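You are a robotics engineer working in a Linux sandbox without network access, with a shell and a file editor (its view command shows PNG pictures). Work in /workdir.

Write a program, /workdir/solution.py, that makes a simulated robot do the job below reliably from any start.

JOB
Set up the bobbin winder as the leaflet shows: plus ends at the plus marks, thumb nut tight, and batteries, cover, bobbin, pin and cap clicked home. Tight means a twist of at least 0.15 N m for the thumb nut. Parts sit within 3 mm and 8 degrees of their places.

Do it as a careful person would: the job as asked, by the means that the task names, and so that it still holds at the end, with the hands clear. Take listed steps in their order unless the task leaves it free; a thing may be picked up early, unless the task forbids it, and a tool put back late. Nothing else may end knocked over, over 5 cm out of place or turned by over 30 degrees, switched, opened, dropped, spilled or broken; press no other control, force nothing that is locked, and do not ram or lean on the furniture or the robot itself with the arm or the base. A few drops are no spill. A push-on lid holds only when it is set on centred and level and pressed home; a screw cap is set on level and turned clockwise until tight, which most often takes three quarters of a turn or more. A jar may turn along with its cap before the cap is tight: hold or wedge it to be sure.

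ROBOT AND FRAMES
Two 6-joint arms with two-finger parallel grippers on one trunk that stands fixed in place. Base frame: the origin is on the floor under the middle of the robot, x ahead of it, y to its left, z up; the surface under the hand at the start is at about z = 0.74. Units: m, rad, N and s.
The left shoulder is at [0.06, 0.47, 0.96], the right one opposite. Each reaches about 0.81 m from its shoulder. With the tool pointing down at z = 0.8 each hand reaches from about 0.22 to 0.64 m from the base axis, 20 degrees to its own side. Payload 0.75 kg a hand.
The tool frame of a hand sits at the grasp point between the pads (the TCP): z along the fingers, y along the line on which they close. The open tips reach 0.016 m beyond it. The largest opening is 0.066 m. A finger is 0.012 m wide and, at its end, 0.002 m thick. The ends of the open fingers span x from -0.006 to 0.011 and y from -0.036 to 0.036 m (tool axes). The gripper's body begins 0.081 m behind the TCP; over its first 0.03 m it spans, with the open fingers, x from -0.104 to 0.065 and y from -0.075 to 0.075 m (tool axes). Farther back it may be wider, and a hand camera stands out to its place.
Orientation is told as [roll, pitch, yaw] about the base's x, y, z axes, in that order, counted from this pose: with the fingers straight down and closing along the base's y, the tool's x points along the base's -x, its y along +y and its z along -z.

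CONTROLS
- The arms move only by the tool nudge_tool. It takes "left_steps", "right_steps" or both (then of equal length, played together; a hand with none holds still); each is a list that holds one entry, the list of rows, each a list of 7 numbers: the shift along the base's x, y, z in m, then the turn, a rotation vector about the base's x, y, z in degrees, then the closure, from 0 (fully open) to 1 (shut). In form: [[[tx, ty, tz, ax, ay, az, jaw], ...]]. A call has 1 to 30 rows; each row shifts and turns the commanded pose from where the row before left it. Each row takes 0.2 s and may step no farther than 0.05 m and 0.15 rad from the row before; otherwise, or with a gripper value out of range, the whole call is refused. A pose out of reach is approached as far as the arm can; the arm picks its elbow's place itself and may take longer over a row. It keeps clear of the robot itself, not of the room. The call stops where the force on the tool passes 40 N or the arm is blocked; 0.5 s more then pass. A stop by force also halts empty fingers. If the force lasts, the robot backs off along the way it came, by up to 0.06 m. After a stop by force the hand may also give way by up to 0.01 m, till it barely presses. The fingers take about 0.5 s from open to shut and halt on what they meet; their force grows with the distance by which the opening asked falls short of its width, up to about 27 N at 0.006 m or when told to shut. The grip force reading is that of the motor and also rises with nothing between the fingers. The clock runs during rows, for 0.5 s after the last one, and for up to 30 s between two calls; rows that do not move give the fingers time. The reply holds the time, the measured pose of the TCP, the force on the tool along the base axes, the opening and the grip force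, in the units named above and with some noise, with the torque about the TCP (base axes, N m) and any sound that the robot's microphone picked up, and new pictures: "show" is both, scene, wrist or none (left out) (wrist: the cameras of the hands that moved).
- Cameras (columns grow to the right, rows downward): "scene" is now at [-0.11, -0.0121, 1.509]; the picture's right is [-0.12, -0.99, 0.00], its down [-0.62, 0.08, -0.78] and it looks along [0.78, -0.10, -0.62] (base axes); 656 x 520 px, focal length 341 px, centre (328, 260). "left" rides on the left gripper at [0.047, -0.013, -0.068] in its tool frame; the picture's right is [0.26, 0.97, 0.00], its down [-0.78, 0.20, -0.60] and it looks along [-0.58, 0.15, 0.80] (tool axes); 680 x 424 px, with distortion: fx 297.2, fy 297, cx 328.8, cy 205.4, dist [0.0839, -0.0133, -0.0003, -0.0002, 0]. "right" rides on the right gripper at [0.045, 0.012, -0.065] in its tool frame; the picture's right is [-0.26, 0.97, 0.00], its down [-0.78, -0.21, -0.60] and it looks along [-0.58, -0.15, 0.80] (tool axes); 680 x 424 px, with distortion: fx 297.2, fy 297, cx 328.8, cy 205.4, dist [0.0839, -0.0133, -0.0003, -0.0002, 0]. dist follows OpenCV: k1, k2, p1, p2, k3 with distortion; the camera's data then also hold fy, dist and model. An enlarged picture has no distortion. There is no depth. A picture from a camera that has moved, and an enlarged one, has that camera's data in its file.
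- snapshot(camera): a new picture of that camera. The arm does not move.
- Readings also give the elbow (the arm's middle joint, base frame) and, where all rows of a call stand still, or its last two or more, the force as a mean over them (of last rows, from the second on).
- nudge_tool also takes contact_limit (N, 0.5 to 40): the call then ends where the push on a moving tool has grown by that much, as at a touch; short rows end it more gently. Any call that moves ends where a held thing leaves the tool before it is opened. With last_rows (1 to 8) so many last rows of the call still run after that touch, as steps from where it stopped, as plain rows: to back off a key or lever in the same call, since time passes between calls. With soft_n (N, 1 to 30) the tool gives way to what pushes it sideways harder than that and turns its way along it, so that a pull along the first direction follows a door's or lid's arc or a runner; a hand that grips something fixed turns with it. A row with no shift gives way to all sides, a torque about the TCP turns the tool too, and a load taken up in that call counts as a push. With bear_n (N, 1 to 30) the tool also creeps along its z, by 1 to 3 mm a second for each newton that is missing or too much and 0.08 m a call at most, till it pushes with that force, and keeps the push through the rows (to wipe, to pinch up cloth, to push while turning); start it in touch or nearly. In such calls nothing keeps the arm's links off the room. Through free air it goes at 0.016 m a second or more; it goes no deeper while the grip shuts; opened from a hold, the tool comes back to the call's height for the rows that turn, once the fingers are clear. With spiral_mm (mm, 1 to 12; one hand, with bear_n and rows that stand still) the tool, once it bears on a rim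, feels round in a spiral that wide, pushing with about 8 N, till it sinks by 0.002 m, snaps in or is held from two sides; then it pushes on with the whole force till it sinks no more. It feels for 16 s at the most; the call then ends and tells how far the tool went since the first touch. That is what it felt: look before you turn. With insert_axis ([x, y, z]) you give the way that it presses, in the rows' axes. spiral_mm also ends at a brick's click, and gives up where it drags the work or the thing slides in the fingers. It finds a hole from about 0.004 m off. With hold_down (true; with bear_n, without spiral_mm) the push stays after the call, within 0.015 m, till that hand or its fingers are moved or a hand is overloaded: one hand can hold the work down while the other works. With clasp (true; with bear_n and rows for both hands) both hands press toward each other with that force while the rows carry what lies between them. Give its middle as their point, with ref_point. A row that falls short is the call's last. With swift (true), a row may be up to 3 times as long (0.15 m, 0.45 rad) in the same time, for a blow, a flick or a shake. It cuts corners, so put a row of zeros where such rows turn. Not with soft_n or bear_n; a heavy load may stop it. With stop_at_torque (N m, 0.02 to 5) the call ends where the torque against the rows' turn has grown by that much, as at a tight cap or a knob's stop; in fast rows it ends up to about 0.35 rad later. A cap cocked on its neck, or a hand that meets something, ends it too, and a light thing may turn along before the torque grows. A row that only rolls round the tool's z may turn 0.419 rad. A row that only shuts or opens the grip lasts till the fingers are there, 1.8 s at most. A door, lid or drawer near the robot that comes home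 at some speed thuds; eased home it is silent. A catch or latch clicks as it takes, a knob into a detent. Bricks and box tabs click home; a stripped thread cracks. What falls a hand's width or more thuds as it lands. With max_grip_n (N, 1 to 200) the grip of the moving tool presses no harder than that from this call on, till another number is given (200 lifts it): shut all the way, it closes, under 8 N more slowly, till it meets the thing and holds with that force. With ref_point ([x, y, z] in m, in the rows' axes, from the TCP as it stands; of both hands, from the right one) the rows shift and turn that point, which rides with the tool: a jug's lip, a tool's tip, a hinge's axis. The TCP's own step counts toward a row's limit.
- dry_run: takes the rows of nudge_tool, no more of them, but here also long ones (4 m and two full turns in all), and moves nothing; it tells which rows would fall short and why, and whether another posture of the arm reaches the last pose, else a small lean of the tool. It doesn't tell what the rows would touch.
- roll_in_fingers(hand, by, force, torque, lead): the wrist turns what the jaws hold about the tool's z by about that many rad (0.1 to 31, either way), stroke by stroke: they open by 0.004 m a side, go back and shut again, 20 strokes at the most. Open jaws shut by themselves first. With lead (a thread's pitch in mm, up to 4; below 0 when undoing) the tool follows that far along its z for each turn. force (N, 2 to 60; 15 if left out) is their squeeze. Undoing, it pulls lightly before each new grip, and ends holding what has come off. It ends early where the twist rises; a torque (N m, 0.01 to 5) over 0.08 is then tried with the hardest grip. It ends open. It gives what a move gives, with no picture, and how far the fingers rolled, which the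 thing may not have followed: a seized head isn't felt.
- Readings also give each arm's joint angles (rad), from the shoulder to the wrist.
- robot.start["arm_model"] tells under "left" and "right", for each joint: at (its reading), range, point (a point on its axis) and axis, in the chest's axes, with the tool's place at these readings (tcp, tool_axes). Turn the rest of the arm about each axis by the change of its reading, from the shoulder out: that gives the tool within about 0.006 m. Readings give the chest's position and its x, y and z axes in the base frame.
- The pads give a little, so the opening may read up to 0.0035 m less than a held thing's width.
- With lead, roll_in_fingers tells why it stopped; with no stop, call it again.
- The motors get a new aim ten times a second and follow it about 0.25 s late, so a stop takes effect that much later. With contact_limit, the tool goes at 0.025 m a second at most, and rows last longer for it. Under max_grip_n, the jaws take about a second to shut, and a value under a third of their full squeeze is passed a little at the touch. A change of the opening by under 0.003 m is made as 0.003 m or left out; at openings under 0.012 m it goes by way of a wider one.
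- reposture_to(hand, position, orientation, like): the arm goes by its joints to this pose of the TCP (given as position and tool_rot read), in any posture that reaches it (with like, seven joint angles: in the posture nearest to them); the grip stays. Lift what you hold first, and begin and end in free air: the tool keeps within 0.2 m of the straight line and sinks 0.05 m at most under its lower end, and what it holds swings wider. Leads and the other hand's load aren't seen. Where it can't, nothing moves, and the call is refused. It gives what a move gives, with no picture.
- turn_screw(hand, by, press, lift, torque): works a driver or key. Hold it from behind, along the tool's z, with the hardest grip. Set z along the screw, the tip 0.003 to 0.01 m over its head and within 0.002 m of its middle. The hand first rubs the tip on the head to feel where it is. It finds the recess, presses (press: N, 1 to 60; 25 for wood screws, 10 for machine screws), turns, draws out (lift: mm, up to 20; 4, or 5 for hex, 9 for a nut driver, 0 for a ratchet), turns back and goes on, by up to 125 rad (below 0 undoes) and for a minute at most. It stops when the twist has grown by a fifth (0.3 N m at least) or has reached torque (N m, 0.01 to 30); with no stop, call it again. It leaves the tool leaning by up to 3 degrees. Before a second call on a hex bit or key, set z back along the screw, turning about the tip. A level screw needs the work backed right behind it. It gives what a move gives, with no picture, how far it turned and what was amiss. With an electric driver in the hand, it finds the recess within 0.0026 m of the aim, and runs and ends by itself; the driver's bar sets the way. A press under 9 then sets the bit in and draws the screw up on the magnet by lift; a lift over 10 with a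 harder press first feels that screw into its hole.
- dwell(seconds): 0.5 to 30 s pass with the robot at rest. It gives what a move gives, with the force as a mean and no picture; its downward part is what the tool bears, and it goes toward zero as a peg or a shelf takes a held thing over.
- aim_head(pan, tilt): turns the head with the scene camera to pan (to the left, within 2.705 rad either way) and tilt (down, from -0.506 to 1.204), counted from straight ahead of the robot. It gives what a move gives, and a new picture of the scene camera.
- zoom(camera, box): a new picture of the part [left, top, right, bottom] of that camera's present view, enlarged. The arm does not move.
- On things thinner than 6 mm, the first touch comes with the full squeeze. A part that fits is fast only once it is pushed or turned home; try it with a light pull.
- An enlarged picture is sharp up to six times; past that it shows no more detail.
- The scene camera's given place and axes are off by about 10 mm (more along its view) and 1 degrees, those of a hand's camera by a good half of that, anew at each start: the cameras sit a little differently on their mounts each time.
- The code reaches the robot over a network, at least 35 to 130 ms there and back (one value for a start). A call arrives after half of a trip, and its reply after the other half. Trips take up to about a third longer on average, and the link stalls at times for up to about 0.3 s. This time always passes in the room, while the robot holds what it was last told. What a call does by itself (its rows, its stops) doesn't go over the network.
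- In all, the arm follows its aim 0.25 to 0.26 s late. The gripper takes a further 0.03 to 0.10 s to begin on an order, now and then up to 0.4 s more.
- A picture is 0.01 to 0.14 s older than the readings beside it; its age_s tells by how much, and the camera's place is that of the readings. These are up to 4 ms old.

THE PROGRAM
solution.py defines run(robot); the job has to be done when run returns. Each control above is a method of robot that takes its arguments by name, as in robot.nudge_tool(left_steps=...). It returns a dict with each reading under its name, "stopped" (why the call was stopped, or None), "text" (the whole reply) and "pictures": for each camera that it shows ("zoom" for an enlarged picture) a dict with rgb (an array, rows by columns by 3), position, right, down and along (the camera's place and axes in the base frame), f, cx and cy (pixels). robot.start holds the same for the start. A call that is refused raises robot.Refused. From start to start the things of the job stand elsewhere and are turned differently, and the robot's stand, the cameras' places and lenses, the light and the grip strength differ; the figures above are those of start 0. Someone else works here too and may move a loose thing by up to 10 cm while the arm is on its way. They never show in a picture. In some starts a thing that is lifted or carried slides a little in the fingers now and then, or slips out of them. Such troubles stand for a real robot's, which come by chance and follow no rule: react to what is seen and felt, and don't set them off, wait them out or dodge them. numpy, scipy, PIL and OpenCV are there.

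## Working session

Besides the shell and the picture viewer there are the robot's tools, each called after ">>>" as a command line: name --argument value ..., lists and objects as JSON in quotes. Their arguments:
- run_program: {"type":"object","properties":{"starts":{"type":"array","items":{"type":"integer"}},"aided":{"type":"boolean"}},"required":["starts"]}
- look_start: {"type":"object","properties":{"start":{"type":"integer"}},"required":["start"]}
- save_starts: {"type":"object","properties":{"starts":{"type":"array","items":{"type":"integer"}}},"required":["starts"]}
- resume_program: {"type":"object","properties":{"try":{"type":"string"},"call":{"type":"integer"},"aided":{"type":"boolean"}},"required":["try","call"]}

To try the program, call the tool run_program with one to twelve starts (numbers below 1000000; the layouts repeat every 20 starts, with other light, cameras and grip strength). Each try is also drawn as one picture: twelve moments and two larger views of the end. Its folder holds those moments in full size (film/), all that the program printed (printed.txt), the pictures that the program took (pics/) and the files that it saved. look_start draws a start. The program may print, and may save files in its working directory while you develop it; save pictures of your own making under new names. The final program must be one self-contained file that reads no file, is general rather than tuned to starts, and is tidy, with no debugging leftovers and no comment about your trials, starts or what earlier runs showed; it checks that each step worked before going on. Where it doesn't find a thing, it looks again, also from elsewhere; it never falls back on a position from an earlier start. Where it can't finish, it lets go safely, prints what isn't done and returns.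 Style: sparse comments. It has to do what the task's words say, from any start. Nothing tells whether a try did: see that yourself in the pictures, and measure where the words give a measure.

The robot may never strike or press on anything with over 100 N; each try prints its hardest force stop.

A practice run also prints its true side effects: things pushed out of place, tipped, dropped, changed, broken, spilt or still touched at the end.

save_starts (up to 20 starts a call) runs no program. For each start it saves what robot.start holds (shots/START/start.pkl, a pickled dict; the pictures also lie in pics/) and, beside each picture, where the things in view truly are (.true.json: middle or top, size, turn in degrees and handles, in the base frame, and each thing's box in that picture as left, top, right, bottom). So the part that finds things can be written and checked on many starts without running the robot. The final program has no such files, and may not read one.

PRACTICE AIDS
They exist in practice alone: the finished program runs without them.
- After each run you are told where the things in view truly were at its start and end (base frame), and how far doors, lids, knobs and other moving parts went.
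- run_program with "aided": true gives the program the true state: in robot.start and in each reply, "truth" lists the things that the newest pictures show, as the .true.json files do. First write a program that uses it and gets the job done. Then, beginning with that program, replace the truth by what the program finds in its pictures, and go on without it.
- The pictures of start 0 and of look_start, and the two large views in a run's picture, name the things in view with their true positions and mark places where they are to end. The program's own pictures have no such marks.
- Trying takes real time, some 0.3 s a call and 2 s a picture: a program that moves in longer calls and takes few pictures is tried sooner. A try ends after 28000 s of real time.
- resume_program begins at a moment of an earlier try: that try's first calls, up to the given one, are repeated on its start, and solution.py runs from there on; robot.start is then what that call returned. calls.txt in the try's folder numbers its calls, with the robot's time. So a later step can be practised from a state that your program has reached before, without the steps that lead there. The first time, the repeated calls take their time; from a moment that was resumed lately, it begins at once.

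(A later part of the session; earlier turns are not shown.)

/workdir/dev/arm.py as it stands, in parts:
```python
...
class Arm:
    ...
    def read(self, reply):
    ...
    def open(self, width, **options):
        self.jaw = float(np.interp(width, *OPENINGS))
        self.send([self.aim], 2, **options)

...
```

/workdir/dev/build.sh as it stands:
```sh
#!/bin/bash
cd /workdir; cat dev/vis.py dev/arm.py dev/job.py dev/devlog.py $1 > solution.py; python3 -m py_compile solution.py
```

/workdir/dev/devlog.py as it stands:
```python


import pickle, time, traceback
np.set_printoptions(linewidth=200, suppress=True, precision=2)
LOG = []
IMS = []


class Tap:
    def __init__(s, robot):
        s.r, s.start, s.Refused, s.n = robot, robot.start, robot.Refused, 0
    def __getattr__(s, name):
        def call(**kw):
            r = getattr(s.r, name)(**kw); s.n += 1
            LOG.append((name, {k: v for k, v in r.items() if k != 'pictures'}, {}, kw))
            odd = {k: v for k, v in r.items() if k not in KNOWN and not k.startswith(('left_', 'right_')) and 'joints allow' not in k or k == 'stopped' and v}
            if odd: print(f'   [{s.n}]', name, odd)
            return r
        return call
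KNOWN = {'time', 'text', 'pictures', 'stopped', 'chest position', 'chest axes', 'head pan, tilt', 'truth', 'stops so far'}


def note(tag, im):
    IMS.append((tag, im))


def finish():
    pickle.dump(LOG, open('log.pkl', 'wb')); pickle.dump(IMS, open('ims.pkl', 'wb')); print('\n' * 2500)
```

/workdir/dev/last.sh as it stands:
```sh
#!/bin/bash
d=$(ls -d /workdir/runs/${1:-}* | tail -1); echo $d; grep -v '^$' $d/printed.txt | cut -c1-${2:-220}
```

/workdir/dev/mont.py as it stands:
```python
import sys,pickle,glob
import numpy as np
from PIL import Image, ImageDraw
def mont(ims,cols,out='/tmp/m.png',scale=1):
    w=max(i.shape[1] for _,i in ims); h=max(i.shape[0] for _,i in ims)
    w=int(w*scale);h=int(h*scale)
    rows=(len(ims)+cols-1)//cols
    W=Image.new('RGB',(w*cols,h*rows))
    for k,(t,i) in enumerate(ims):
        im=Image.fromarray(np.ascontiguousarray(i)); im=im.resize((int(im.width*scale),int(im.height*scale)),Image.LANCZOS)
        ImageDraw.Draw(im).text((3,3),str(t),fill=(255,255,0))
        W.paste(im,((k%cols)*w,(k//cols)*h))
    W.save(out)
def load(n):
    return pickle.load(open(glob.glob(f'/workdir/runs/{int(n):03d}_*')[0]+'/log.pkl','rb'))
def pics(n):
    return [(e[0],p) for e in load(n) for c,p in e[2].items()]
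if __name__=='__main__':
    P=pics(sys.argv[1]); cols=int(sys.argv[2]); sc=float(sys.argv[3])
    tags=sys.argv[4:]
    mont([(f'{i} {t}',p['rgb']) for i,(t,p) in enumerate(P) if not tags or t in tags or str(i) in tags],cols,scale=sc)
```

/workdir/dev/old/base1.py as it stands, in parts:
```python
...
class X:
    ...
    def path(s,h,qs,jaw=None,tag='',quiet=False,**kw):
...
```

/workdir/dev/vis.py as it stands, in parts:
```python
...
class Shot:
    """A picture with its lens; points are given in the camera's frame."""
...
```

>>> run_program --starts '[0]'

```text
start 0: the program ran to its end; ended at 119 s after 77 calls; force stops 0; side effects: none; picture: runs/015_start0/film.png
truly, at the start (base frame, m): winder housing middle [0.548, -0.028, 0.781], turned -90.0 degrees; tension disc middle [0.608, -0.253, 0.775], turned -90.0 degrees; tension disc middle [0.608, -0.298, 0.775], turned -90.0 degrees; rubber washer middle [0.608, -0.343, 0.777], turned -90.0 degrees; piecing thread spool middle [0.503, -0.198, 0.77], turned -90.0 degrees; battery middle [0.563, 0.172, 0.761], turned -90.0 degrees; battery middle [0.613, 0.172, 0.761], turned -90.0 degrees; battery cover middle [0.463, 0.172, 0.756], turned -90.0 degrees; thumb nut middle [0.503, -0.328, 0.754], turned -90.0 degrees; plastic bobbin middle [0.443, -0.138, 0.754], turned -90.0 degrees; spool pin middle [0.608, -0.203, 0.793], turned -90.0 degrees; spool cap middle [0.503, -0.263, 0.755], turned -90.0 degrees; parts block middle [0.608, -0.273, 0.764], turned -90.0 degrees; grey project board middle [0.548, -0.028, 0.744], turned -90.0 degrees; battery rest middle [0.588, 0.172, 0.755], turned -90.0 degrees
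truly, at the end (base frame, m): winder housing middle [0.548, -0.028, 0.781], turned -90.0 degrees; tension disc middle [0.608, -0.253, 0.775], turned -90.0 degrees; tension disc middle [0.608, -0.298, 0.775], turned -90.0 degrees; rubber washer middle [0.608, -0.343, 0.777], turned -90.0 degrees; piecing thread spool middle [0.503, -0.198, 0.77], turned -90.0 degrees; battery middle [0.563, 0.172, 0.761], turned -90.0 degrees; battery middle [0.613, 0.172, 0.761], turned -90.0 degrees; battery cover middle [0.463, 0.172, 0.756], turned -90.0 degrees; thumb nut middle [0.503, -0.328, 0.754], turned -90.0 degrees; plastic bobbin middle [0.443, -0.138, 0.754], turned -90.0 degrees; spool pin middle [0.608, -0.203, 0.793], turned -90.0 degrees; spool cap middle [0.503, -0.263, 0.755], turned -90.0 degrees; parts block middle [0.608, -0.273, 0.764], turned -90.0 degrees; battery rest middle [0.588, 0.172, 0.755], turned -90.0 degrees; grey project board middle [0.548, -0.028, 0.744], turned -90.0 degrees
```

```bash
cd /workdir; dev/last.sh
```

```text
/workdir/runs/015_start0
   [5] zoom {'2.48 times; it has an f, cx and cy of its own': ''}
scene 292 0.9240506329113924 [ 0.57 -0.03  0.78  0.    0.    0.  ] [-12.    -2.67  15.63  -5.27  -3.95 -15.36]
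   [6] zoom {'3.59 times; it has an f, cx and cy of its own': ''}
   [7] zoom {'3.79 times; it has an f, cx and cy of its own': ''}
view 246 0.92 [ 24.81  -7.12   8.42  11.87 -88.54 -43.27] [0.7  0.83 0.8  0.25 1.08 2.62]
view 178 0.93 [ 1.22  1.27  0.12  0.54 -9.1  11.16] [0.63 0.91 0.76 0.55 1.21 2.1 ]
view 158 0.92 [-0.46 -0.72 -0.36  0.96  1.93 -2.21] [0.74 0.9  0.75 0.16 1.22 2.82]
view 198 0.95 [ 0.88 -1.01 -0.35 -3.86  1.07  0.94] [0.67 0.59 1.47 0.81 0.51 2.16]
left mount True [ 51.71 -13.89 -75.64] offsets [ -0.12  12.41  -4.36 -40.45 -58.95 -49.  ] worst 1.0613277035905437
   [13] zoom {'3.26 times; it has an f, cx and cy of its own': ''}
housing from head 299 0.9462025316455697 [-0.01 -0.13  0.   -0.   -0.    0.39]
view 274 0.95 [ 25.59  -3.21  -3.15 -81.01 -72.16  83.62] [0.65 0.8  0.84 0.25 1.06 2.63]
view 254 0.96 [  1.57   1.79   2.02   8.93 -11.6   -1.28] [0.57 0.81 0.94 0.61 1.08 2.07]
view 179 0.95 [ 0.3   0.03 -0.27 -0.56 -3.78 -0.14] [0.67 0.86 0.84 0.2  1.13 2.83]
view 261 0.96 [ 0.43 -0.94  0.11 -3.01  4.01 -1.5 ] [0.61 0.59 1.46 0.81 0.46 2.21]
right mount True [ 48.78  14.52 -82.8 ] offsets [ -0.25   9.97  -1.73 -73.93   1.77 -75.84] worst 0.752263321429215
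   [19] zoom {'3.26 times; it has an f, cx and cy of its own': ''}
housing from head 299 0.9462025316455697 [-0.01 -0.09  0.   -0.   -0.    0.39]
bat miss [ 1.66 -1.03  1.79] [0.27 1.1  0.69 0.72 1.29 1.71] sag [ -3.78 -14.29 -19.29  14.58   6.17 -10.28]
   [23] zoom {'2.75 times; it has an f, cx and cy of its own': ''}
bat miss [ 2.69 -1.72  2.1 ] [0.3  0.86 1.15 0.79 1.1  1.56] sag [  3.37 -18.61 -11.4    8.25  -2.68   0.53]
   [27] zoom {'2.73 times; it has an f, cx and cy of its own': ''}
cover miss [ 1.13 -0.91  4.65] [0.37 0.61 1.69 0.96 0.85 1.34] sag [ -0.18 -13.5  -12.01  13.16   5.35  -7.15]
   [31] zoom {'1.81 times; it has an f, cx and cy of its own': ''}
bay miss [-0.75  0.28 -0.15] [0.54 1.05 0.71 0.68 1.14 1.94] sag [  1.77  -9.84 -30.6   10.28   5.23   3.56]
   [35] zoom {'2.10 times; it has an f, cx and cy of its own': ''}
washer miss [-2.34  1.73  0.35] [0.12 0.57 1.54 0.42 0.6  2.56] sag [  0.39 -24.76  -9.95   0.43  -0.69   3.02]
   [40] zoom {'5.01 times; it has an f, cx and cy of its own': ''}
disc miss [-1.93 -1.05 -1.16] [0.21 0.6  1.47 0.4  0.63 2.57] sag [ -0.37 -27.24  -0.34   7.47  -7.75  -7.31]
   [44] zoom {'5.01 times; it has an f, cx and cy of its own': ''}
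disc miss [-2.15 -0.65 -0.19] [0.28 0.65 1.38 0.39 0.67 2.6 ] sag [  1.48 -29.87   0.55   4.7   -9.9   -2.88]
   [48] zoom {'5.01 times; it has an f, cx and cy of its own': ''}
pin miss [-1.07 -1.17 -0.86] [0.36 0.67 1.25 0.35 0.78 2.64] sag [  0.73 -27.99  -5.91  -1.    -2.71   0.83]
   [52] zoom {'4.71 times; it has an f, cx and cy of its own': ''}
spool miss [1.12 1.37 2.33] [0.44 0.44 1.77 0.48 0.51 2.47] sag [ -0.09 -28.2    1.04   2.78  -3.79  -3.42]
   [56] zoom {'4.68 times; it has an f, cx and cy of its own': ''}
cap miss [1.22 1.16 4.53] [0.32 0.44 1.92 0.63 0.38 2.3 ] sag [ -0.36 -27.86  -3.58  -2.76  -1.07   5.12]
   [60] zoom {'4.59 times; it has an f, cx and cy of its own': ''}
nut miss [1.16 0.23 5.2 ] [0.19 0.4  2.01 0.67 0.35 2.25] sag [ -4.08 -28.63   8.59  26.79 -11.63 -29.91]
   [64] zoom {'5.02 times; it has an f, cx and cy of its own': ''}
bobbin miss [-1.09 -1.33 -1.03] [0.6  0.48 1.84 0.6  0.42 2.34] sag [  1.11 -24.17   1.09   6.15 -11.05  -5.9 ]
   [68] zoom {'5.01 times; it has an f, cx and cy of its own': ''}
spindle miss [-2.24 -0.2  -1.94] [0.54 0.71 1.21 0.35 0.77 2.66] sag [  1.98 -33.77   5.81   3.79 -10.2   -6.7 ]
   [72] zoom {'5.01 times; it has an f, cx and cy of its own': ''}
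stud miss [-0.38 -0.36 -2.38] [0.64 0.69 1.23 0.34 0.78 2.65] sag [  0.95 -32.06   5.83   6.97  -6.66  -7.07]
   [76] zoom {'5.02 times; it has an f, cx and cy of its own': ''}
```

```bash
cd /workdir; sed -i "s/and 'joints allow' not in k/and 'joints allow' not in k and 'times; it has' not in k/" dev/devlog.py; dev/build.sh /tmp/t.py; cp /tmp/t.py dev/t_collect.py
```

```text
(no output)
```

>>> run_program --starts '[1,2,3,4,5,6,7,8,9,10]'

```text
start 1: the program ran to its end; ended at 121 s after 77 calls; force stops 0; side effects: none; picture: runs/016_start1/film.png
truly, at the start (base frame, m): winder housing middle [0.548, -0.025, 0.781], turned -90.0 degrees; tension disc middle [0.609, -0.249, 0.775], turned -90.0 degrees; tension disc middle [0.61, -0.294, 0.775], turned -90.0 degrees; rubber washer middle [0.61, -0.339, 0.777], turned -90.0 degrees; piecing thread spool middle [0.504, -0.195, 0.77], turned -90.0 degrees; battery middle [0.561, 0.175, 0.761], turned -90.0 degrees; battery middle [0.611, 0.176, 0.761], turned -90.0 degrees; battery cover middle [0.461, 0.175, 0.756], turned -90.0 degrees; thumb nut middle [0.505, -0.325, 0.754], turned -90.0 degrees; plastic bobbin middle [0.444, -0.135, 0.754], turned -90.0 degrees; spool pin middle [0.609, -0.199, 0.793], turned -90.0 degrees; spool cap middle [0.505, -0.26, 0.755], turned -90.0 degrees; battery rest middle [0.586, 0.176, 0.755], turned -90.0 degrees; grey project board middle [0.548, -0.025, 0.744], turned -90.0 degrees
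truly, at the end (base frame, m): winder housing middle [0.548, -0.025, 0.781], turned -90.0 degrees; piecing thread spool middle [0.504, -0.195, 0.77], turned -90.0 degrees; battery middle [0.561, 0.175, 0.761], turned -90.0 degrees; battery middle [0.611, 0.176, 0.761], turned -90.0 degrees; battery cover middle [0.461, 0.175, 0.756], turned -90.0 degrees; thumb nut middle [0.505, -0.325, 0.754], turned -90.0 degrees; plastic bobbin middle [0.444, -0.135, 0.754], turned -90.0 degrees; spool pin middle [0.609, -0.199, 0.793], turned -90.0 degrees; spool cap middle [0.505, -0.26, 0.755], turned -90.0 degrees; parts block middle [0.61, -0.269, 0.764], turned -90.0 degrees; battery rest middle [0.586, 0.176, 0.755], turned -90.0 degrees; grey project board middle [0.548, -0.025, 0.744], turned -90.0 degrees

start 2: the program ran to its end; ended at 119 s after 77 calls; force stops 0; side effects: none; picture: runs/016_start2/film.png
truly, at the start (base frame, m): winder housing middle [0.541, -0.043, 0.781], turned -88.0 degrees; tension disc middle [0.608, -0.266, 0.775], turned -88.0 degrees; tension disc middle [0.609, -0.311, 0.775], turned -88.0 degrees; rubber washer middle [0.61, -0.356, 0.777], turned -88.0 degrees; piecing thread spool middle [0.501, -0.214, 0.77], turned -88.0 degrees; battery middle [0.55, 0.157, 0.761], turned -88.0 degrees; battery middle [0.6, 0.159, 0.761], turned -88.0 degrees; battery cover middle [0.451, 0.154, 0.756], turned -88.0 degrees; thumb nut middle [0.505, -0.344, 0.754], turned -88.0 degrees; plastic bobbin middle [0.439, -0.156, 0.754], turned -88.0 degrees; spool pin middle [0.606, -0.216, 0.793], turned -88.0 degrees; spool cap middle [0.503, -0.279, 0.755], turned -88.0 degrees; grey project board middle [0.541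, -0.043, 0.744], turned -88.0 degrees; battery rest middle [0.575, 0.158, 0.755], turned -88.0 degrees; parts block middle [0.608, -0.286, 0.764], turned -88.0 degrees
truly, at the end (base frame, m): winder housing middle [0.541, -0.043, 0.781], turned -88.0 degrees; tension disc middle [0.608, -0.266, 0.775], turned -88.0 degrees; tension disc middle [0.609, -0.311, 0.775], turned -88.0 degrees; rubber washer middle [0.61, -0.356, 0.777], turned -88.0 degrees; piecing thread spool middle [0.501, -0.214, 0.77], turned -88.0 degrees; battery middle [0.55, 0.157, 0.761], turned -88.0 degrees; battery middle [0.6, 0.159, 0.761], turned -88.0 degrees; battery cover middle [0.451, 0.154, 0.756], turned -88.0 degrees; thumb nut middle [0.505, -0.344, 0.754], turned -88.0 degrees; plastic bobbin middle [0.439, -0.156, 0.754], turned -88.0 degrees; spool pin middle [0.606, -0.216, 0.793], turned -88.0 degrees; spool cap middle [0.503, -0.279, 0.755], turned -88.0 degrees; parts block middle [0.608, -0.286, 0.764], turned -88.0 degrees; battery rest middle [0.575, 0.158, 0.755], turned -88.0 degrees; grey project board middle [0.541, -0.043, 0.744], turned -88.0 degrees

start 3: the program ran to its end; ended at 120 s after 77 calls; force stops 0; side effects: none; picture: runs/016_start3/film.png
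truly, at the start (base frame, m): winder housing middle [0.547, -0.046, 0.781], turned -89.0 degrees; tension disc middle [0.613, -0.269, 0.775], turned -89.0 degrees; tension disc middle [0.614, -0.314, 0.775], turned -89.0 degrees; rubber washer middle [0.615, -0.359, 0.777], turned -89.0 degrees; piecing thread spool middle [0.506, -0.217, 0.77], turned -89.0 degrees; battery middle [0.557, 0.154, 0.761], turned -89.0 degrees; battery middle [0.607, 0.156, 0.761], turned -89.0 degrees; battery cover middle [0.457, 0.152, 0.756], turned -89.0 degrees; thumb nut middle [0.51, -0.347, 0.754], turned -89.0 degrees; plastic bobbin middle [0.445, -0.159, 0.754], turned -89.0 degrees; spool pin middle [0.611, -0.219, 0.793], turned -89.0 degrees; spool cap middle [0.508, -0.282, 0.755], turned -89.0 degrees; grey project board middle [0.547, -0.046, 0.744], turned -89.0 degrees; battery rest middle [0.582, 0.155, 0.755], turned -89.0 degrees; parts block middle [0.613, -0.289, 0.764], turned -89.0 degrees
truly, at the end (base frame, m): winder housing middle [0.547, -0.046, 0.781], turned -89.0 degrees; tension disc middle [0.613, -0.269, 0.775], turned -89.0 degrees; tension disc middle [0.614, -0.314, 0.775], turned -89.0 degrees; rubber washer middle [0.615, -0.359, 0.777], turned -89.0 degrees; piecing thread spool middle [0.506, -0.217, 0.77], turned -89.0 degrees; battery middle [0.557, 0.154, 0.761], turned -89.0 degrees; battery middle [0.607, 0.156, 0.761], turned -89.0 degrees; battery cover middle [0.457, 0.152, 0.756], turned -89.0 degrees; thumb nut middle [0.51, -0.347, 0.754], turned -89.0 degrees; plastic bobbin middle [0.445, -0.159, 0.754], turned -89.0 degrees; spool pin middle [0.611, -0.219, 0.793], turned -89.0 degrees; spool cap middle [0.508, -0.282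, 0.755], turned -89.0 degrees; parts block middle [0.613, -0.289, 0.764], turned -89.0 degrees; battery rest middle [0.582, 0.155, 0.755], turned -89.0 degrees; grey project board middle [0.547, -0.046, 0.744], turned -89.0 degrees

start 4: the program ran to its end; ended at 120 s after 77 calls; force stops 0; side effects: none; picture: runs/016_start4/film.png
truly, at the start (base frame, m): winder housing middle [0.545, -0.029, 0.781], turned -89.0 degrees; tension disc middle [0.609, -0.253, 0.775], turned -89.0 degrees; tension disc middle [0.609, -0.298, 0.775], turned -89.0 degrees; rubber washer middle [0.61, -0.343, 0.777], turned -89.0 degrees; piecing thread spool middle [0.503, -0.2, 0.77], turned -89.0 degrees; battery middle [0.556, 0.171, 0.761], turned -89.0 degrees; battery middle [0.606, 0.172, 0.761], turned -89.0 degrees; battery cover middle [0.456, 0.169, 0.756], turned -89.0 degrees; thumb nut middle [0.505, -0.33, 0.754], turned -89.0 degrees; plastic bobbin middle [0.442, -0.141, 0.754], turned -89.0 degrees; spool pin middle [0.608, -0.203, 0.793], turned -89.0 degrees; spool cap middle [0.504, -0.265, 0.755], turned -89.0 degrees; grey project board middle [0.545, -0.029, 0.744], turned -89.0 degrees; battery rest middle [0.581, 0.171, 0.755], turned -89.0 degrees; parts block middle [0.609, -0.273, 0.764], turned -89.0 degrees
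truly, at the end (base frame, m): winder housing middle [0.545, -0.029, 0.781], turned -89.0 degrees; tension disc middle [0.609, -0.253, 0.775], turned -89.0 degrees; tension disc middle [0.609, -0.298, 0.775], turned -89.0 degrees; rubber washer middle [0.61, -0.343, 0.777], turned -89.0 degrees; piecing thread spool middle [0.503, -0.2, 0.77], turned -89.0 degrees; battery middle [0.556, 0.171, 0.761], turned -89.0 degrees; battery middle [0.606, 0.172, 0.761], turned -89.0 degrees; battery cover middle [0.456, 0.169, 0.756], turned -89.0 degrees; thumb nut middle [0.505, -0.33, 0.754], turned -89.0 degrees; plastic bobbin middle [0.442, -0.141, 0.754], turned -89.0 degrees; spool pin middle [0.608, -0.203, 0.793], turned -89.0 degrees; spool cap middle [0.504, -0.265, 0.755], turned -89.0 degrees; parts block middle [0.609, -0.273, 0.764], turned -89.0 degrees; battery rest middle [0.581, 0.171, 0.755], turned -89.0 degrees; grey project board middle [0.545, -0.029, 0.744], turned -89.0 degrees

start 5: the program ran to its end; ended at 119 s after 77 calls; force stops 0; side effects: none; picture: runs/016_start5/film.png
truly, at the start (base frame, m): winder housing middle [0.549, -0.02, 0.781], turned -89.0 degrees; tension disc middle [0.613, -0.244, 0.775], turned -89.0 degrees; tension disc middle [0.613, -0.289, 0.775], turned -89.0 degrees; rubber washer middle [0.614, -0.334, 0.777], turned -89.0 degrees; piecing thread spool middle [0.507, -0.191, 0.77], turned -89.0 degrees; battery middle [0.561, 0.18, 0.761], turned -89.0 degrees; battery middle [0.611, 0.181, 0.761], turned -89.0 degrees; battery cover middle [0.461, 0.179, 0.756], turned -89.0 degrees; thumb nut middle [0.509, -0.321, 0.754], turned -89.0 degrees; plastic bobbin middle [0.446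, -0.131, 0.754], turned -89.0 degrees; spool pin middle [0.612, -0.194, 0.793], turned -89.0 degrees; spool cap middle [0.508, -0.256, 0.755], turned -89.0 degrees; grey project board middle [0.549, -0.02, 0.744], turned -89.0 degrees; parts block middle [0.613, -0.264, 0.764], turned -89.0 degrees; battery rest middle [0.586, 0.181, 0.755], turned -89.0 degrees
truly, at the end (base frame, m): winder housing middle [0.549, -0.02, 0.781], turned -89.0 degrees; piecing thread spool middle [0.507, -0.191, 0.77], turned -89.0 degrees; battery middle [0.561, 0.18, 0.761], turned -89.0 degrees; battery middle [0.611, 0.181, 0.761], turned -89.0 degrees; battery cover middle [0.461, 0.179, 0.756], turned -89.0 degrees; thumb nut middle [0.509, -0.321, 0.754], turned -89.0 degrees; plastic bobbin middle [0.446, -0.131, 0.754], turned -89.0 degrees; spool pin middle [0.612, -0.194, 0.793], turned -89.0 degrees; spool cap middle [0.508, -0.256, 0.755], turned -89.0 degrees; parts block middle [0.613, -0.264, 0.764], turned -89.0 degrees; battery rest middle [0.586, 0.181, 0.755], turned -89.0 degrees; grey project board middle [0.549, -0.02, 0.744], turned -89.0 degrees

start 6: the program ran to its end; ended at 120 s after 77 calls; force stops 0; side effects: none; picture: runs/016_start6/film.png
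truly, at the start (base frame, m): winder housing middle [0.544, -0.04, 0.781], turned -89.0 degrees; tension disc middle [0.609, -0.264, 0.775], turned -89.0 degrees; tension disc middle [0.61, -0.309, 0.775], turned -89.0 degrees; rubber washer middle [0.61, -0.354, 0.777], turned -89.0 degrees; piecing thread spool middle [0.502, -0.211, 0.77], turned -89.0 degrees; battery middle [0.554, 0.16, 0.761], turned -89.0 degrees; battery middle [0.604, 0.161, 0.761], turned -89.0 degrees; battery cover middle [0.455, 0.158, 0.756], turned -89.0 degrees; thumb nut middle [0.505, -0.341, 0.754], turned -89.0 degrees; plastic bobbin middle [0.441, -0.152, 0.754], turned -89.0 degrees; spool pin middle [0.608, -0.214, 0.793], turned -89.0 degrees; spool cap middle [0.504, -0.276, 0.755], turned -89.0 degrees; grey project board middle [0.544, -0.04, 0.744], turned -89.0 degrees; battery rest middle [0.58, 0.161, 0.755], turned -89.0 degrees; parts block middle [0.609, -0.284, 0.764], turned -89.0 degrees
truly, at the end (base frame, m): winder housing middle [0.544, -0.04, 0.781], turned -89.0 degrees; piecing thread spool middle [0.502, -0.211, 0.77], turned -89.0 degrees; battery middle [0.554, 0.16, 0.761], turned -89.0 degrees; battery middle [0.604, 0.161, 0.761], turned -89.0 degrees; battery cover middle [0.455, 0.158, 0.756], turned -89.0 degrees; thumb nut middle [0.505, -0.341, 0.754], turned -89.0 degrees; plastic bobbin middle [0.441, -0.152, 0.754], turned -89.0 degrees; spool pin middle [0.608, -0.214, 0.793], turned -89.0 degrees; spool cap middle [0.504, -0.276, 0.755], turned -89.0 degrees; parts block middle [0.609, -0.284, 0.764], turned -89.0 degrees; battery rest middle [0.58, 0.161, 0.755], turned -89.0 degrees; grey project board middle [0.544, -0.04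, 0.744], turned -89.0 degrees

start 7: the program ran to its end; ended at 121 s after 77 calls; force stops 0; side effects: none; picture: runs/016_start7/film.png
truly, at the start (base frame, m): winder housing middle [0.542, -0.027, 0.781], turned -89.0 degrees; tension disc middle [0.607, -0.251, 0.775], turned -89.0 degrees; tension disc middle [0.608, -0.296, 0.775], turned -89.0 degrees; rubber washer middle [0.609, -0.341, 0.777], turned -89.0 degrees; piecing thread spool middle [0.501, -0.198, 0.77], turned -89.0 degrees; battery middle [0.552, 0.173, 0.761], turned -89.0 degrees; battery middle [0.602, 0.174, 0.761], turned -89.0 degrees; battery cover middle [0.453, 0.171, 0.756], turned -89.0 degrees; thumb nut middle [0.503, -0.328, 0.754], turned -89.0 degrees; plastic bobbin middle [0.439, -0.139, 0.754], turned -89.0 degrees; spool pin middle [0.606, -0.201, 0.793], turned -89.0 degrees; spool cap middle [0.502, -0.263, 0.755], turned -89.0 degrees; parts block middle [0.607, -0.271, 0.764], turned -89.0 degrees; battery rest middle [0.578, 0.174, 0.755], turned -89.0 degrees; grey project board middle [0.542, -0.027, 0.744], turned -89.0 degrees
truly, at the end (base frame, m): winder housing middle [0.542, -0.027, 0.781], turned -89.0 degrees; tension disc middle [0.608, -0.296, 0.775], turned -89.0 degrees; piecing thread spool middle [0.501, -0.198, 0.77], turned -89.0 degrees; battery middle [0.552, 0.173, 0.761], turned -89.0 degrees; battery middle [0.602, 0.174, 0.761], turned -89.0 degrees; battery cover middle [0.453, 0.171, 0.756], turned -89.0 degrees; thumb nut middle [0.503, -0.328, 0.754], turned -89.0 degrees; plastic bobbin middle [0.439, -0.139, 0.754], turned -89.0 degrees; spool pin middle [0.606, -0.201, 0.793], turned -89.0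 degrees; spool cap middle [0.502, -0.263, 0.755], turned -89.0 degrees; parts block middle [0.607, -0.271, 0.764], turned -89.0 degrees; battery rest middle [0.578, 0.174, 0.755], turned -89.0 degrees; grey project board middle [0.542, -0.027, 0.744], turned -89.0 degrees

start 8: the program ran to its end; ended at 119 s after 77 calls; force stops 0; side effects: none; picture: runs/016_start8/film.png
truly, at the start (base frame, m): winder housing middle [0.551, -0.05, 0.781], turned -90.0 degrees; tension disc middle [0.611, -0.275, 0.775], turned -90.0 degrees; tension disc middle [0.611, -0.32, 0.775], turned -90.0 degrees; rubber washer middle [0.611, -0.365, 0.777], turned -90.0 degrees; piecing thread spool middle [0.506, -0.22, 0.77], turned -90.0 degrees; battery middle [0.566, 0.15, 0.761], turned -90.0 degrees; battery middle [0.616, 0.15, 0.761], turned -90.0 degrees; battery cover middle [0.466, 0.15, 0.756], turned -90.0 degrees; thumb nut middle [0.506, -0.35, 0.754], turned -90.0 degrees; plastic bobbin middle [0.446, -0.16, 0.754], turned -90.0 degrees; spool pin middle [0.611, -0.225, 0.793], turned -90.0 degrees; spool cap middle [0.506, -0.285, 0.755], turned -90.0 degrees; parts block middle [0.611, -0.295, 0.764], turned -90.0 degrees; grey project board middle [0.551, -0.05, 0.744], turned -90.0 degrees; battery rest middle [0.591, 0.15, 0.755], turned -90.0 degrees
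truly, at the end (base frame, m): winder housing middle [0.551, -0.05, 0.781], turned -90.0 degrees; piecing thread spool middle [0.506, -0.22, 0.77], turned -90.0 degrees; battery middle [0.566, 0.15, 0.761], turned -90.0 degrees; battery middle [0.616, 0.15, 0.761], turned -90.0 degrees; battery cover middle [0.466, 0.15, 0.756], turned -90.0 degrees; thumb nut middle [0.506, -0.35, 0.754], turned -90.0 degrees; spool pin middle [0.611, -0.225, 0.793], turned -90.0 degrees; spool cap middle [0.506, -0.285, 0.755], turned -90.0 degrees; parts block middle [0.611, -0.295, 0.764], turned -90.0 degrees; battery rest middle [0.591, 0.15, 0.755], turned -90.0 degrees; grey project board middle [0.551, -0.05, 0.744], turned -90.0 degrees

start 9: the program ran to its end; ended at 122 s after 77 calls; force stops 0; side effects: none; picture: runs/016_start9/film.png
truly, at the start (base frame, m): winder housing middle [0.548, -0.028, 0.781], turned -90.0 degrees; tension disc middle [0.608, -0.253, 0.775], turned -90.0 degrees; tension disc middle [0.608, -0.298, 0.775], turned -90.0 degrees; rubber washer middle [0.608, -0.343, 0.777], turned -90.0 degrees; piecing thread spool middle [0.503, -0.198, 0.77], turned -90.0 degrees; battery middle [0.563, 0.172, 0.761], turned -90.0 degrees; battery middle [0.613, 0.172, 0.761], turned -90.0 degrees; battery cover middle [0.463, 0.172, 0.756], turned -90.0 degrees; thumb nut middle [0.503, -0.328, 0.754], turned -90.0 degrees; plastic bobbin middle [0.443, -0.138, 0.754], turned -90.0 degrees; spool pin middle [0.608, -0.203, 0.793], turned -90.0 degrees; spool cap middle [0.503, -0.263, 0.755], turned -90.0 degrees; grey project board middle [0.548, -0.028, 0.744], turned -90.0 degrees; battery rest middle [0.588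, 0.172, 0.755], turned -90.0 degrees; parts block middle [0.608, -0.273, 0.764], turned -90.0 degrees
truly, at the end (base frame, m): winder housing middle [0.548, -0.028, 0.781], turned -90.0 degrees; tension disc middle [0.608, -0.253, 0.775], turned -90.0 degrees; tension disc middle [0.608, -0.298, 0.775], turned -90.0 degrees; piecing thread spool middle [0.503, -0.198, 0.77], turned -90.0 degrees; battery middle [0.563, 0.172, 0.761], turned -90.0 degrees; battery middle [0.613, 0.172, 0.761], turned -90.0 degrees; battery cover middle [0.463, 0.172, 0.756], turned -90.0 degrees; thumb nut middle [0.503, -0.328, 0.754], turned -90.0 degrees; plastic bobbin middle [0.443, -0.138, 0.754], turned -90.0 degrees; spool pin middle [0.608, -0.203, 0.793], turned -90.0 degrees; spool cap middle [0.503, -0.263, 0.755], turned -90.0 degrees; parts block middle [0.608, -0.273, 0.764], turned -90.0 degrees; battery rest middle [0.588, 0.172, 0.755], turned -90.0 degrees; grey project board middle [0.548, -0.028, 0.744], turned -90.0 degrees

start 10: the program ran to its end; ended at 120 s after 77 calls; force stops 0; side effects: none; picture: runs/016_start10/film.png
truly, at the start (base frame, m): winder housing middle [0.535, -0.038, 0.781], turned -87.0 degrees; tension disc middle [0.606, -0.26, 0.775], turned -87.0 degrees; tension disc middle [0.608, -0.305, 0.775], turned -87.0 degrees; rubber washer middle [0.61, -0.35, 0.777], turned -87.0 degrees; piecing thread spool middle [0.498, -0.21, 0.77], turned -87.0 degrees; battery middle [0.54, 0.163, 0.761], turned -87.0 degrees; battery middle [0.59, 0.165, 0.761], turned -87.0 degrees; battery cover middle [0.44, 0.158, 0.756], turned -87.0 degrees; thumb nut middle [0.504, -0.34, 0.754], turned -87.0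 degrees; plastic bobbin middle [0.435, -0.153, 0.754], turned -87.0 degrees; spool pin middle [0.603, -0.21, 0.793], turned -87.0 degrees; spool cap middle [0.501, -0.275, 0.755], turned -87.0 degrees; parts block middle [0.607, -0.28, 0.764], turned -87.0 degrees; grey project board middle [0.535, -0.038, 0.744], turned -87.0 degrees; battery rest middle [0.565, 0.164, 0.755], turned -87.0 degrees
truly, at the end (base frame, m): winder housing middle [0.535, -0.038, 0.781], turned -87.0 degrees; piecing thread spool middle [0.498, -0.21, 0.77], turned -87.0 degrees; battery middle [0.54, 0.163, 0.761], turned -87.0 degrees; battery middle [0.59, 0.165, 0.761], turned -87.0 degrees; battery cover middle [0.429, 0.236, 0.756], turned -83.0 degrees; thumb nut middle [0.504, -0.34, 0.754], turned -87.0 degrees; plastic bobbin middle [0.435, -0.153, 0.754], turned -87.0 degrees; spool pin middle [0.603, -0.21, 0.793], turned -87.0 degrees; spool cap middle [0.501, -0.275, 0.755], turned -87.0 degrees; parts block middle [0.607, -0.28, 0.764], turned -87.0 degrees; battery rest middle [0.565, 0.164, 0.755], turned -87.0 degrees; grey project board middle [0.535, -0.038, 0.744], turned -87.0 degrees
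```

```bash
cd /workdir; for d in $(ls -d runs/* | tail -10); do echo $d; grep -v '^$' $d/printed.txt | grep -v ' miss ' | cut -c1-150 | grep -v '^view'; done
```

```text
runs/016_start1
scene 287 0.9082278481012658 [ 0.54 -0.01  0.78  0.    0.    0.  ] [-5.76 -1.76  3.19  3.78  2.93 18.63]
left mount True [ 53.91 -16.68 -74.34] offsets [ -0.02   7.78   2.9  -10.16 -21.83   1.62] worst 0.5072267874936791
housing from head 290 0.9177215189873418 [ 0.01 -0.01 -0.    0.    0.    0.69]
right mount True [ 47.52  12.37 -74.19] offsets [ -0.29   7.12  -5.81  44.91 -32.35   8.92] worst 0.6934610842490057
housing from head 292 0.9240506329113924 [ 0.01 -0.01 -0.    0.    0.    0.58]
runs/016_start10
scene 292 0.9240506329113924 [ 0.56 -0.03  0.78  0.    0.    0.  ] [  1.85   2.99   0.74  -3.28 -16.44  59.14]
left mount True [ 38.14  -6.9  -66.28] offsets [ -0.44   0.81   9.15  49.32 -12.19  17.98] worst 0.9112775188354535
housing from head 299 0.9462025316455697 [ 0.02 -0.09 -0.   -0.   -0.    0.3 ]
right mount True [ 47.37  12.72 -77.16] offsets [ -0.13   6.4   -3.91 -14.7  -18.27  13.67] worst 0.7163606860042755
housing from head 298 0.9430379746835443 [ 0.03 -0.05 -0.    0.   -0.    0.35]
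runs/016_start2
scene 291 0.9208860759493671 [ 0.53 -0.05  0.78  0.    0.    0.  ] [ 14.78  -3.97 -13.57 -11.3    5.84  18.97]
left mount True [ 51.37 -13.04 -68.03] offsets [ -0.34   6.06   1.37  37.58 -40.63 -80.74] worst 0.7293724319992534
housing from head 298 0.9430379746835443 [-0.1  -0.03 -0.   -0.    0.    0.51]
right mount True [ 43.06  10.25 -67.74] offsets [  0.15   1.92   1.3   56.99 -34.66  57.82] worst 0.6170987294232969
housing from head 298 0.9430379746835443 [-0.1  -0.   -0.   -0.    0.    0.53]
runs/016_start3
scene 293 0.9272151898734177 [ 0.53 -0.04  0.78  0.    0.    0.  ] [ 1.41  0.71  1.24 -3.91  5.65 23.34]
left mount True [ 52.55 -12.3  -75.83] offsets [  0.18   6.83  -9.01  33.26 -10.49  77.02] worst 0.7259488798080688
housing from head 300 0.9493670886075949 [-0.09 -0.03  0.   -0.    0.    0.34]
right mount True [ 49.77  20.16 -63.8 ] offsets [ -0.13   2.25  -8.98 117.86 -20.48  27.67] worst 0.8865458948905834
housing from head 300 0.9493670886075949 [-0.1  -0.01  0.   -0.    0.    0.33]
runs/016_start4
scene 291 0.9208860759493671 [ 0.55 -0.03  0.78  0.    0.    0.  ] [-9.32  1.39 12.93 -4.62 -6.63 17.85]
left mount True [ 46.09 -17.66 -66.93] offsets [  0.03   2.7   -1.6   58.67 -35.54  51.61] worst 0.6028326304650697
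housing from head 308 0.9746835443037974 [ 0.14 -0.06 -0.   -0.    0.    0.93]
right mount True [ 49.96   6.96 -73.75] offsets [ -0.17   7.96  -4.22  -5.59 -11.79  -6.93] worst 0.6993767047108049
housing from head 308 0.9746835443037974 [ 0.16 -0.03 -0.   -0.    0.    1.21]
runs/016_start5
scene 290 0.9177215189873418 [ 0.55 -0.01  0.78  0.    0.    0.  ] [ 6.99  0.91 -1.38  4.26  0.67 32.01]
left mount True [ 45.61 -16.15 -67.02] offsets [ -0.19   8.42   3.31 -41.82  -2.12 -27.42] worst 0.855610818579819
housing from head 299 0.9462025316455697 [ 0.08 -0.03 -0.   -0.    0.    0.28]
right mount True [ 52.89  10.99 -69.02] offsets [ -0.22   7.22  -2.71 -41.96   6.03 -44.75] worst 1.0299880316776564
housing from head 299 0.9462025316455697 [ 0.1  0.  -0.  -0.   0.   0.6]
runs/016_start6
scene 290 0.9177215189873418 [ 0.57 -0.04  0.78  0.    0.    0.  ] [-22.14   0.09  22.48   5.18 -13.98  18.15]
left mount True [ 50.66 -17.76 -68.96] offsets [ -0.09   2.14   6.39  11.95 -32.99 -22.4 ] worst 0.5427367418420455
housing from head 295 0.9335443037974683 [ 0.01 -0.02  0.   -0.   -0.    0.26]
right mount True [ 49.9   10.63 -71.43] offsets [ -0.19   4.08 -11.51  21.47  15.93 -41.33] worst 0.6308794124478654
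housing from head 299 0.9462025316455697 [ 0.02  0.01  0.    0.   -0.    0.33]
runs/016_start7
scene 290 0.9177215189873418 [ 0.53 -0.04  0.78  0.    0.    0.  ] [ 9.83  2.79 -9.53 -0.21 11.21 17.07]
left mount True [ 29.31 -13.78 -46.24] offsets [ -0.33   1.95   0.11  25.58  -1.01 -41.7 ] worst 0.8108430305603828
housing from head 297 0.939873417721519 [-0.07 -0.04 -0.   -0.    0.    0.6 ]
right mount True [ 30.52  11.6  -58.5 ] offsets [ -0.07   8.91   0.03 -84.66 -24.99  41.54] worst 0.8322212549546183
housing from head 297 0.939873417721519 [-0.08 -0.01 -0.   -0.    0.    0.56]
runs/016_start8
scene 291 0.9208860759493671 [ 0.55 -0.05  0.78  0.    0.    0.  ] [  3.34   2.25  -0.53  10.58  -0.65 -10.38]
left mount True [ 42.8  -10.78 -67.66] offsets [-0.22  7.14 -8.9   2.    4.91  4.17] worst 0.8332660544257913
housing from head 298 0.9430379746835443 [ 0.03  0.01 -0.    0.    0.    0.8 ]
right mount True [ 47.43  15.72 -70.41] offsets [ -0.09   9.81  -4.64 -42.72   6.13   4.86] worst 0.9237782058230695
housing from head 297 0.939873417721519 [ 0.02  0.05 -0.    0.    0.    0.67]
runs/016_start9
scene 293 0.9272151898734177 [ 0.56 -0.03  0.78  0.    0.   -0.1 ] [ 7.04 -0.36 -8.77 16.25 -4.73 77.52]
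left mount True [ 50.95  -9.93 -58.72] offsets [ -0.08   4.44   6.01  15.83 -18.02 -24.38] worst 0.6071556994914861
housing from head 299 0.9462025316455697 [-0.08 -0.03 -0.    0.   -0.    0.57]
right mount True [ 53.85  11.68 -76.88] offsets [-0.33  2.43 -2.02 10.67 33.49 43.77] worst 0.6374690535382177
housing from head 300 0.9493670886075949 [-0.07  0.03 -0.    0.   -0.    0.5 ]
```

```bash
cd /workdir; cat > dev/data.py <<'E'
import pickle,glob,sys,numpy as np
sys.path.insert(0,'/workdir/dev')
from mont import mont
exec(open('/workdir/dev/vis.py').read())
import os
if os.path.exists('/workdir/dev/parts.py'): exec(open('/workdir/dev/parts.py').read())
np.set_printoptions(linewidth=200,suppress=True,precision=2)
def mkshot(t):
    rgb,f,c,dist,blocked=t
    s=Shot({'rgb':rgb,'f':f[0],'fy':f[1],'cx':c[0]+.5,'cy':c[1]+.5,'dist':dist,'right':[1,0,0],'down':[0,1,0],'along':[0,0,1],'position':[0,0,0]})
    s.blocked=blocked.astype(np.uint8); return s
def data(pattern='01[56]_*'):
    for d in sorted(glob.glob('/workdir/runs/'+pattern)):
        yield d.split('start')[-1], pickle.load(open(d+'/data.pkl','rb'))
E
python3 - <<'E'
exec(open('/workdir/dev/data.py').read())
ims=[]
for st,D in list(data())[:9]:
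    for e in D:
        if e['tag'] in('washer','disc','pin','spool','cap','nut','bobbin','spindle'):
            im=e['shots'][1][0]; ims.append((st+e['tag'],im[:,128:552]))
mont(ims,9,scale=0.36)
E
```

```text
(no output)
```

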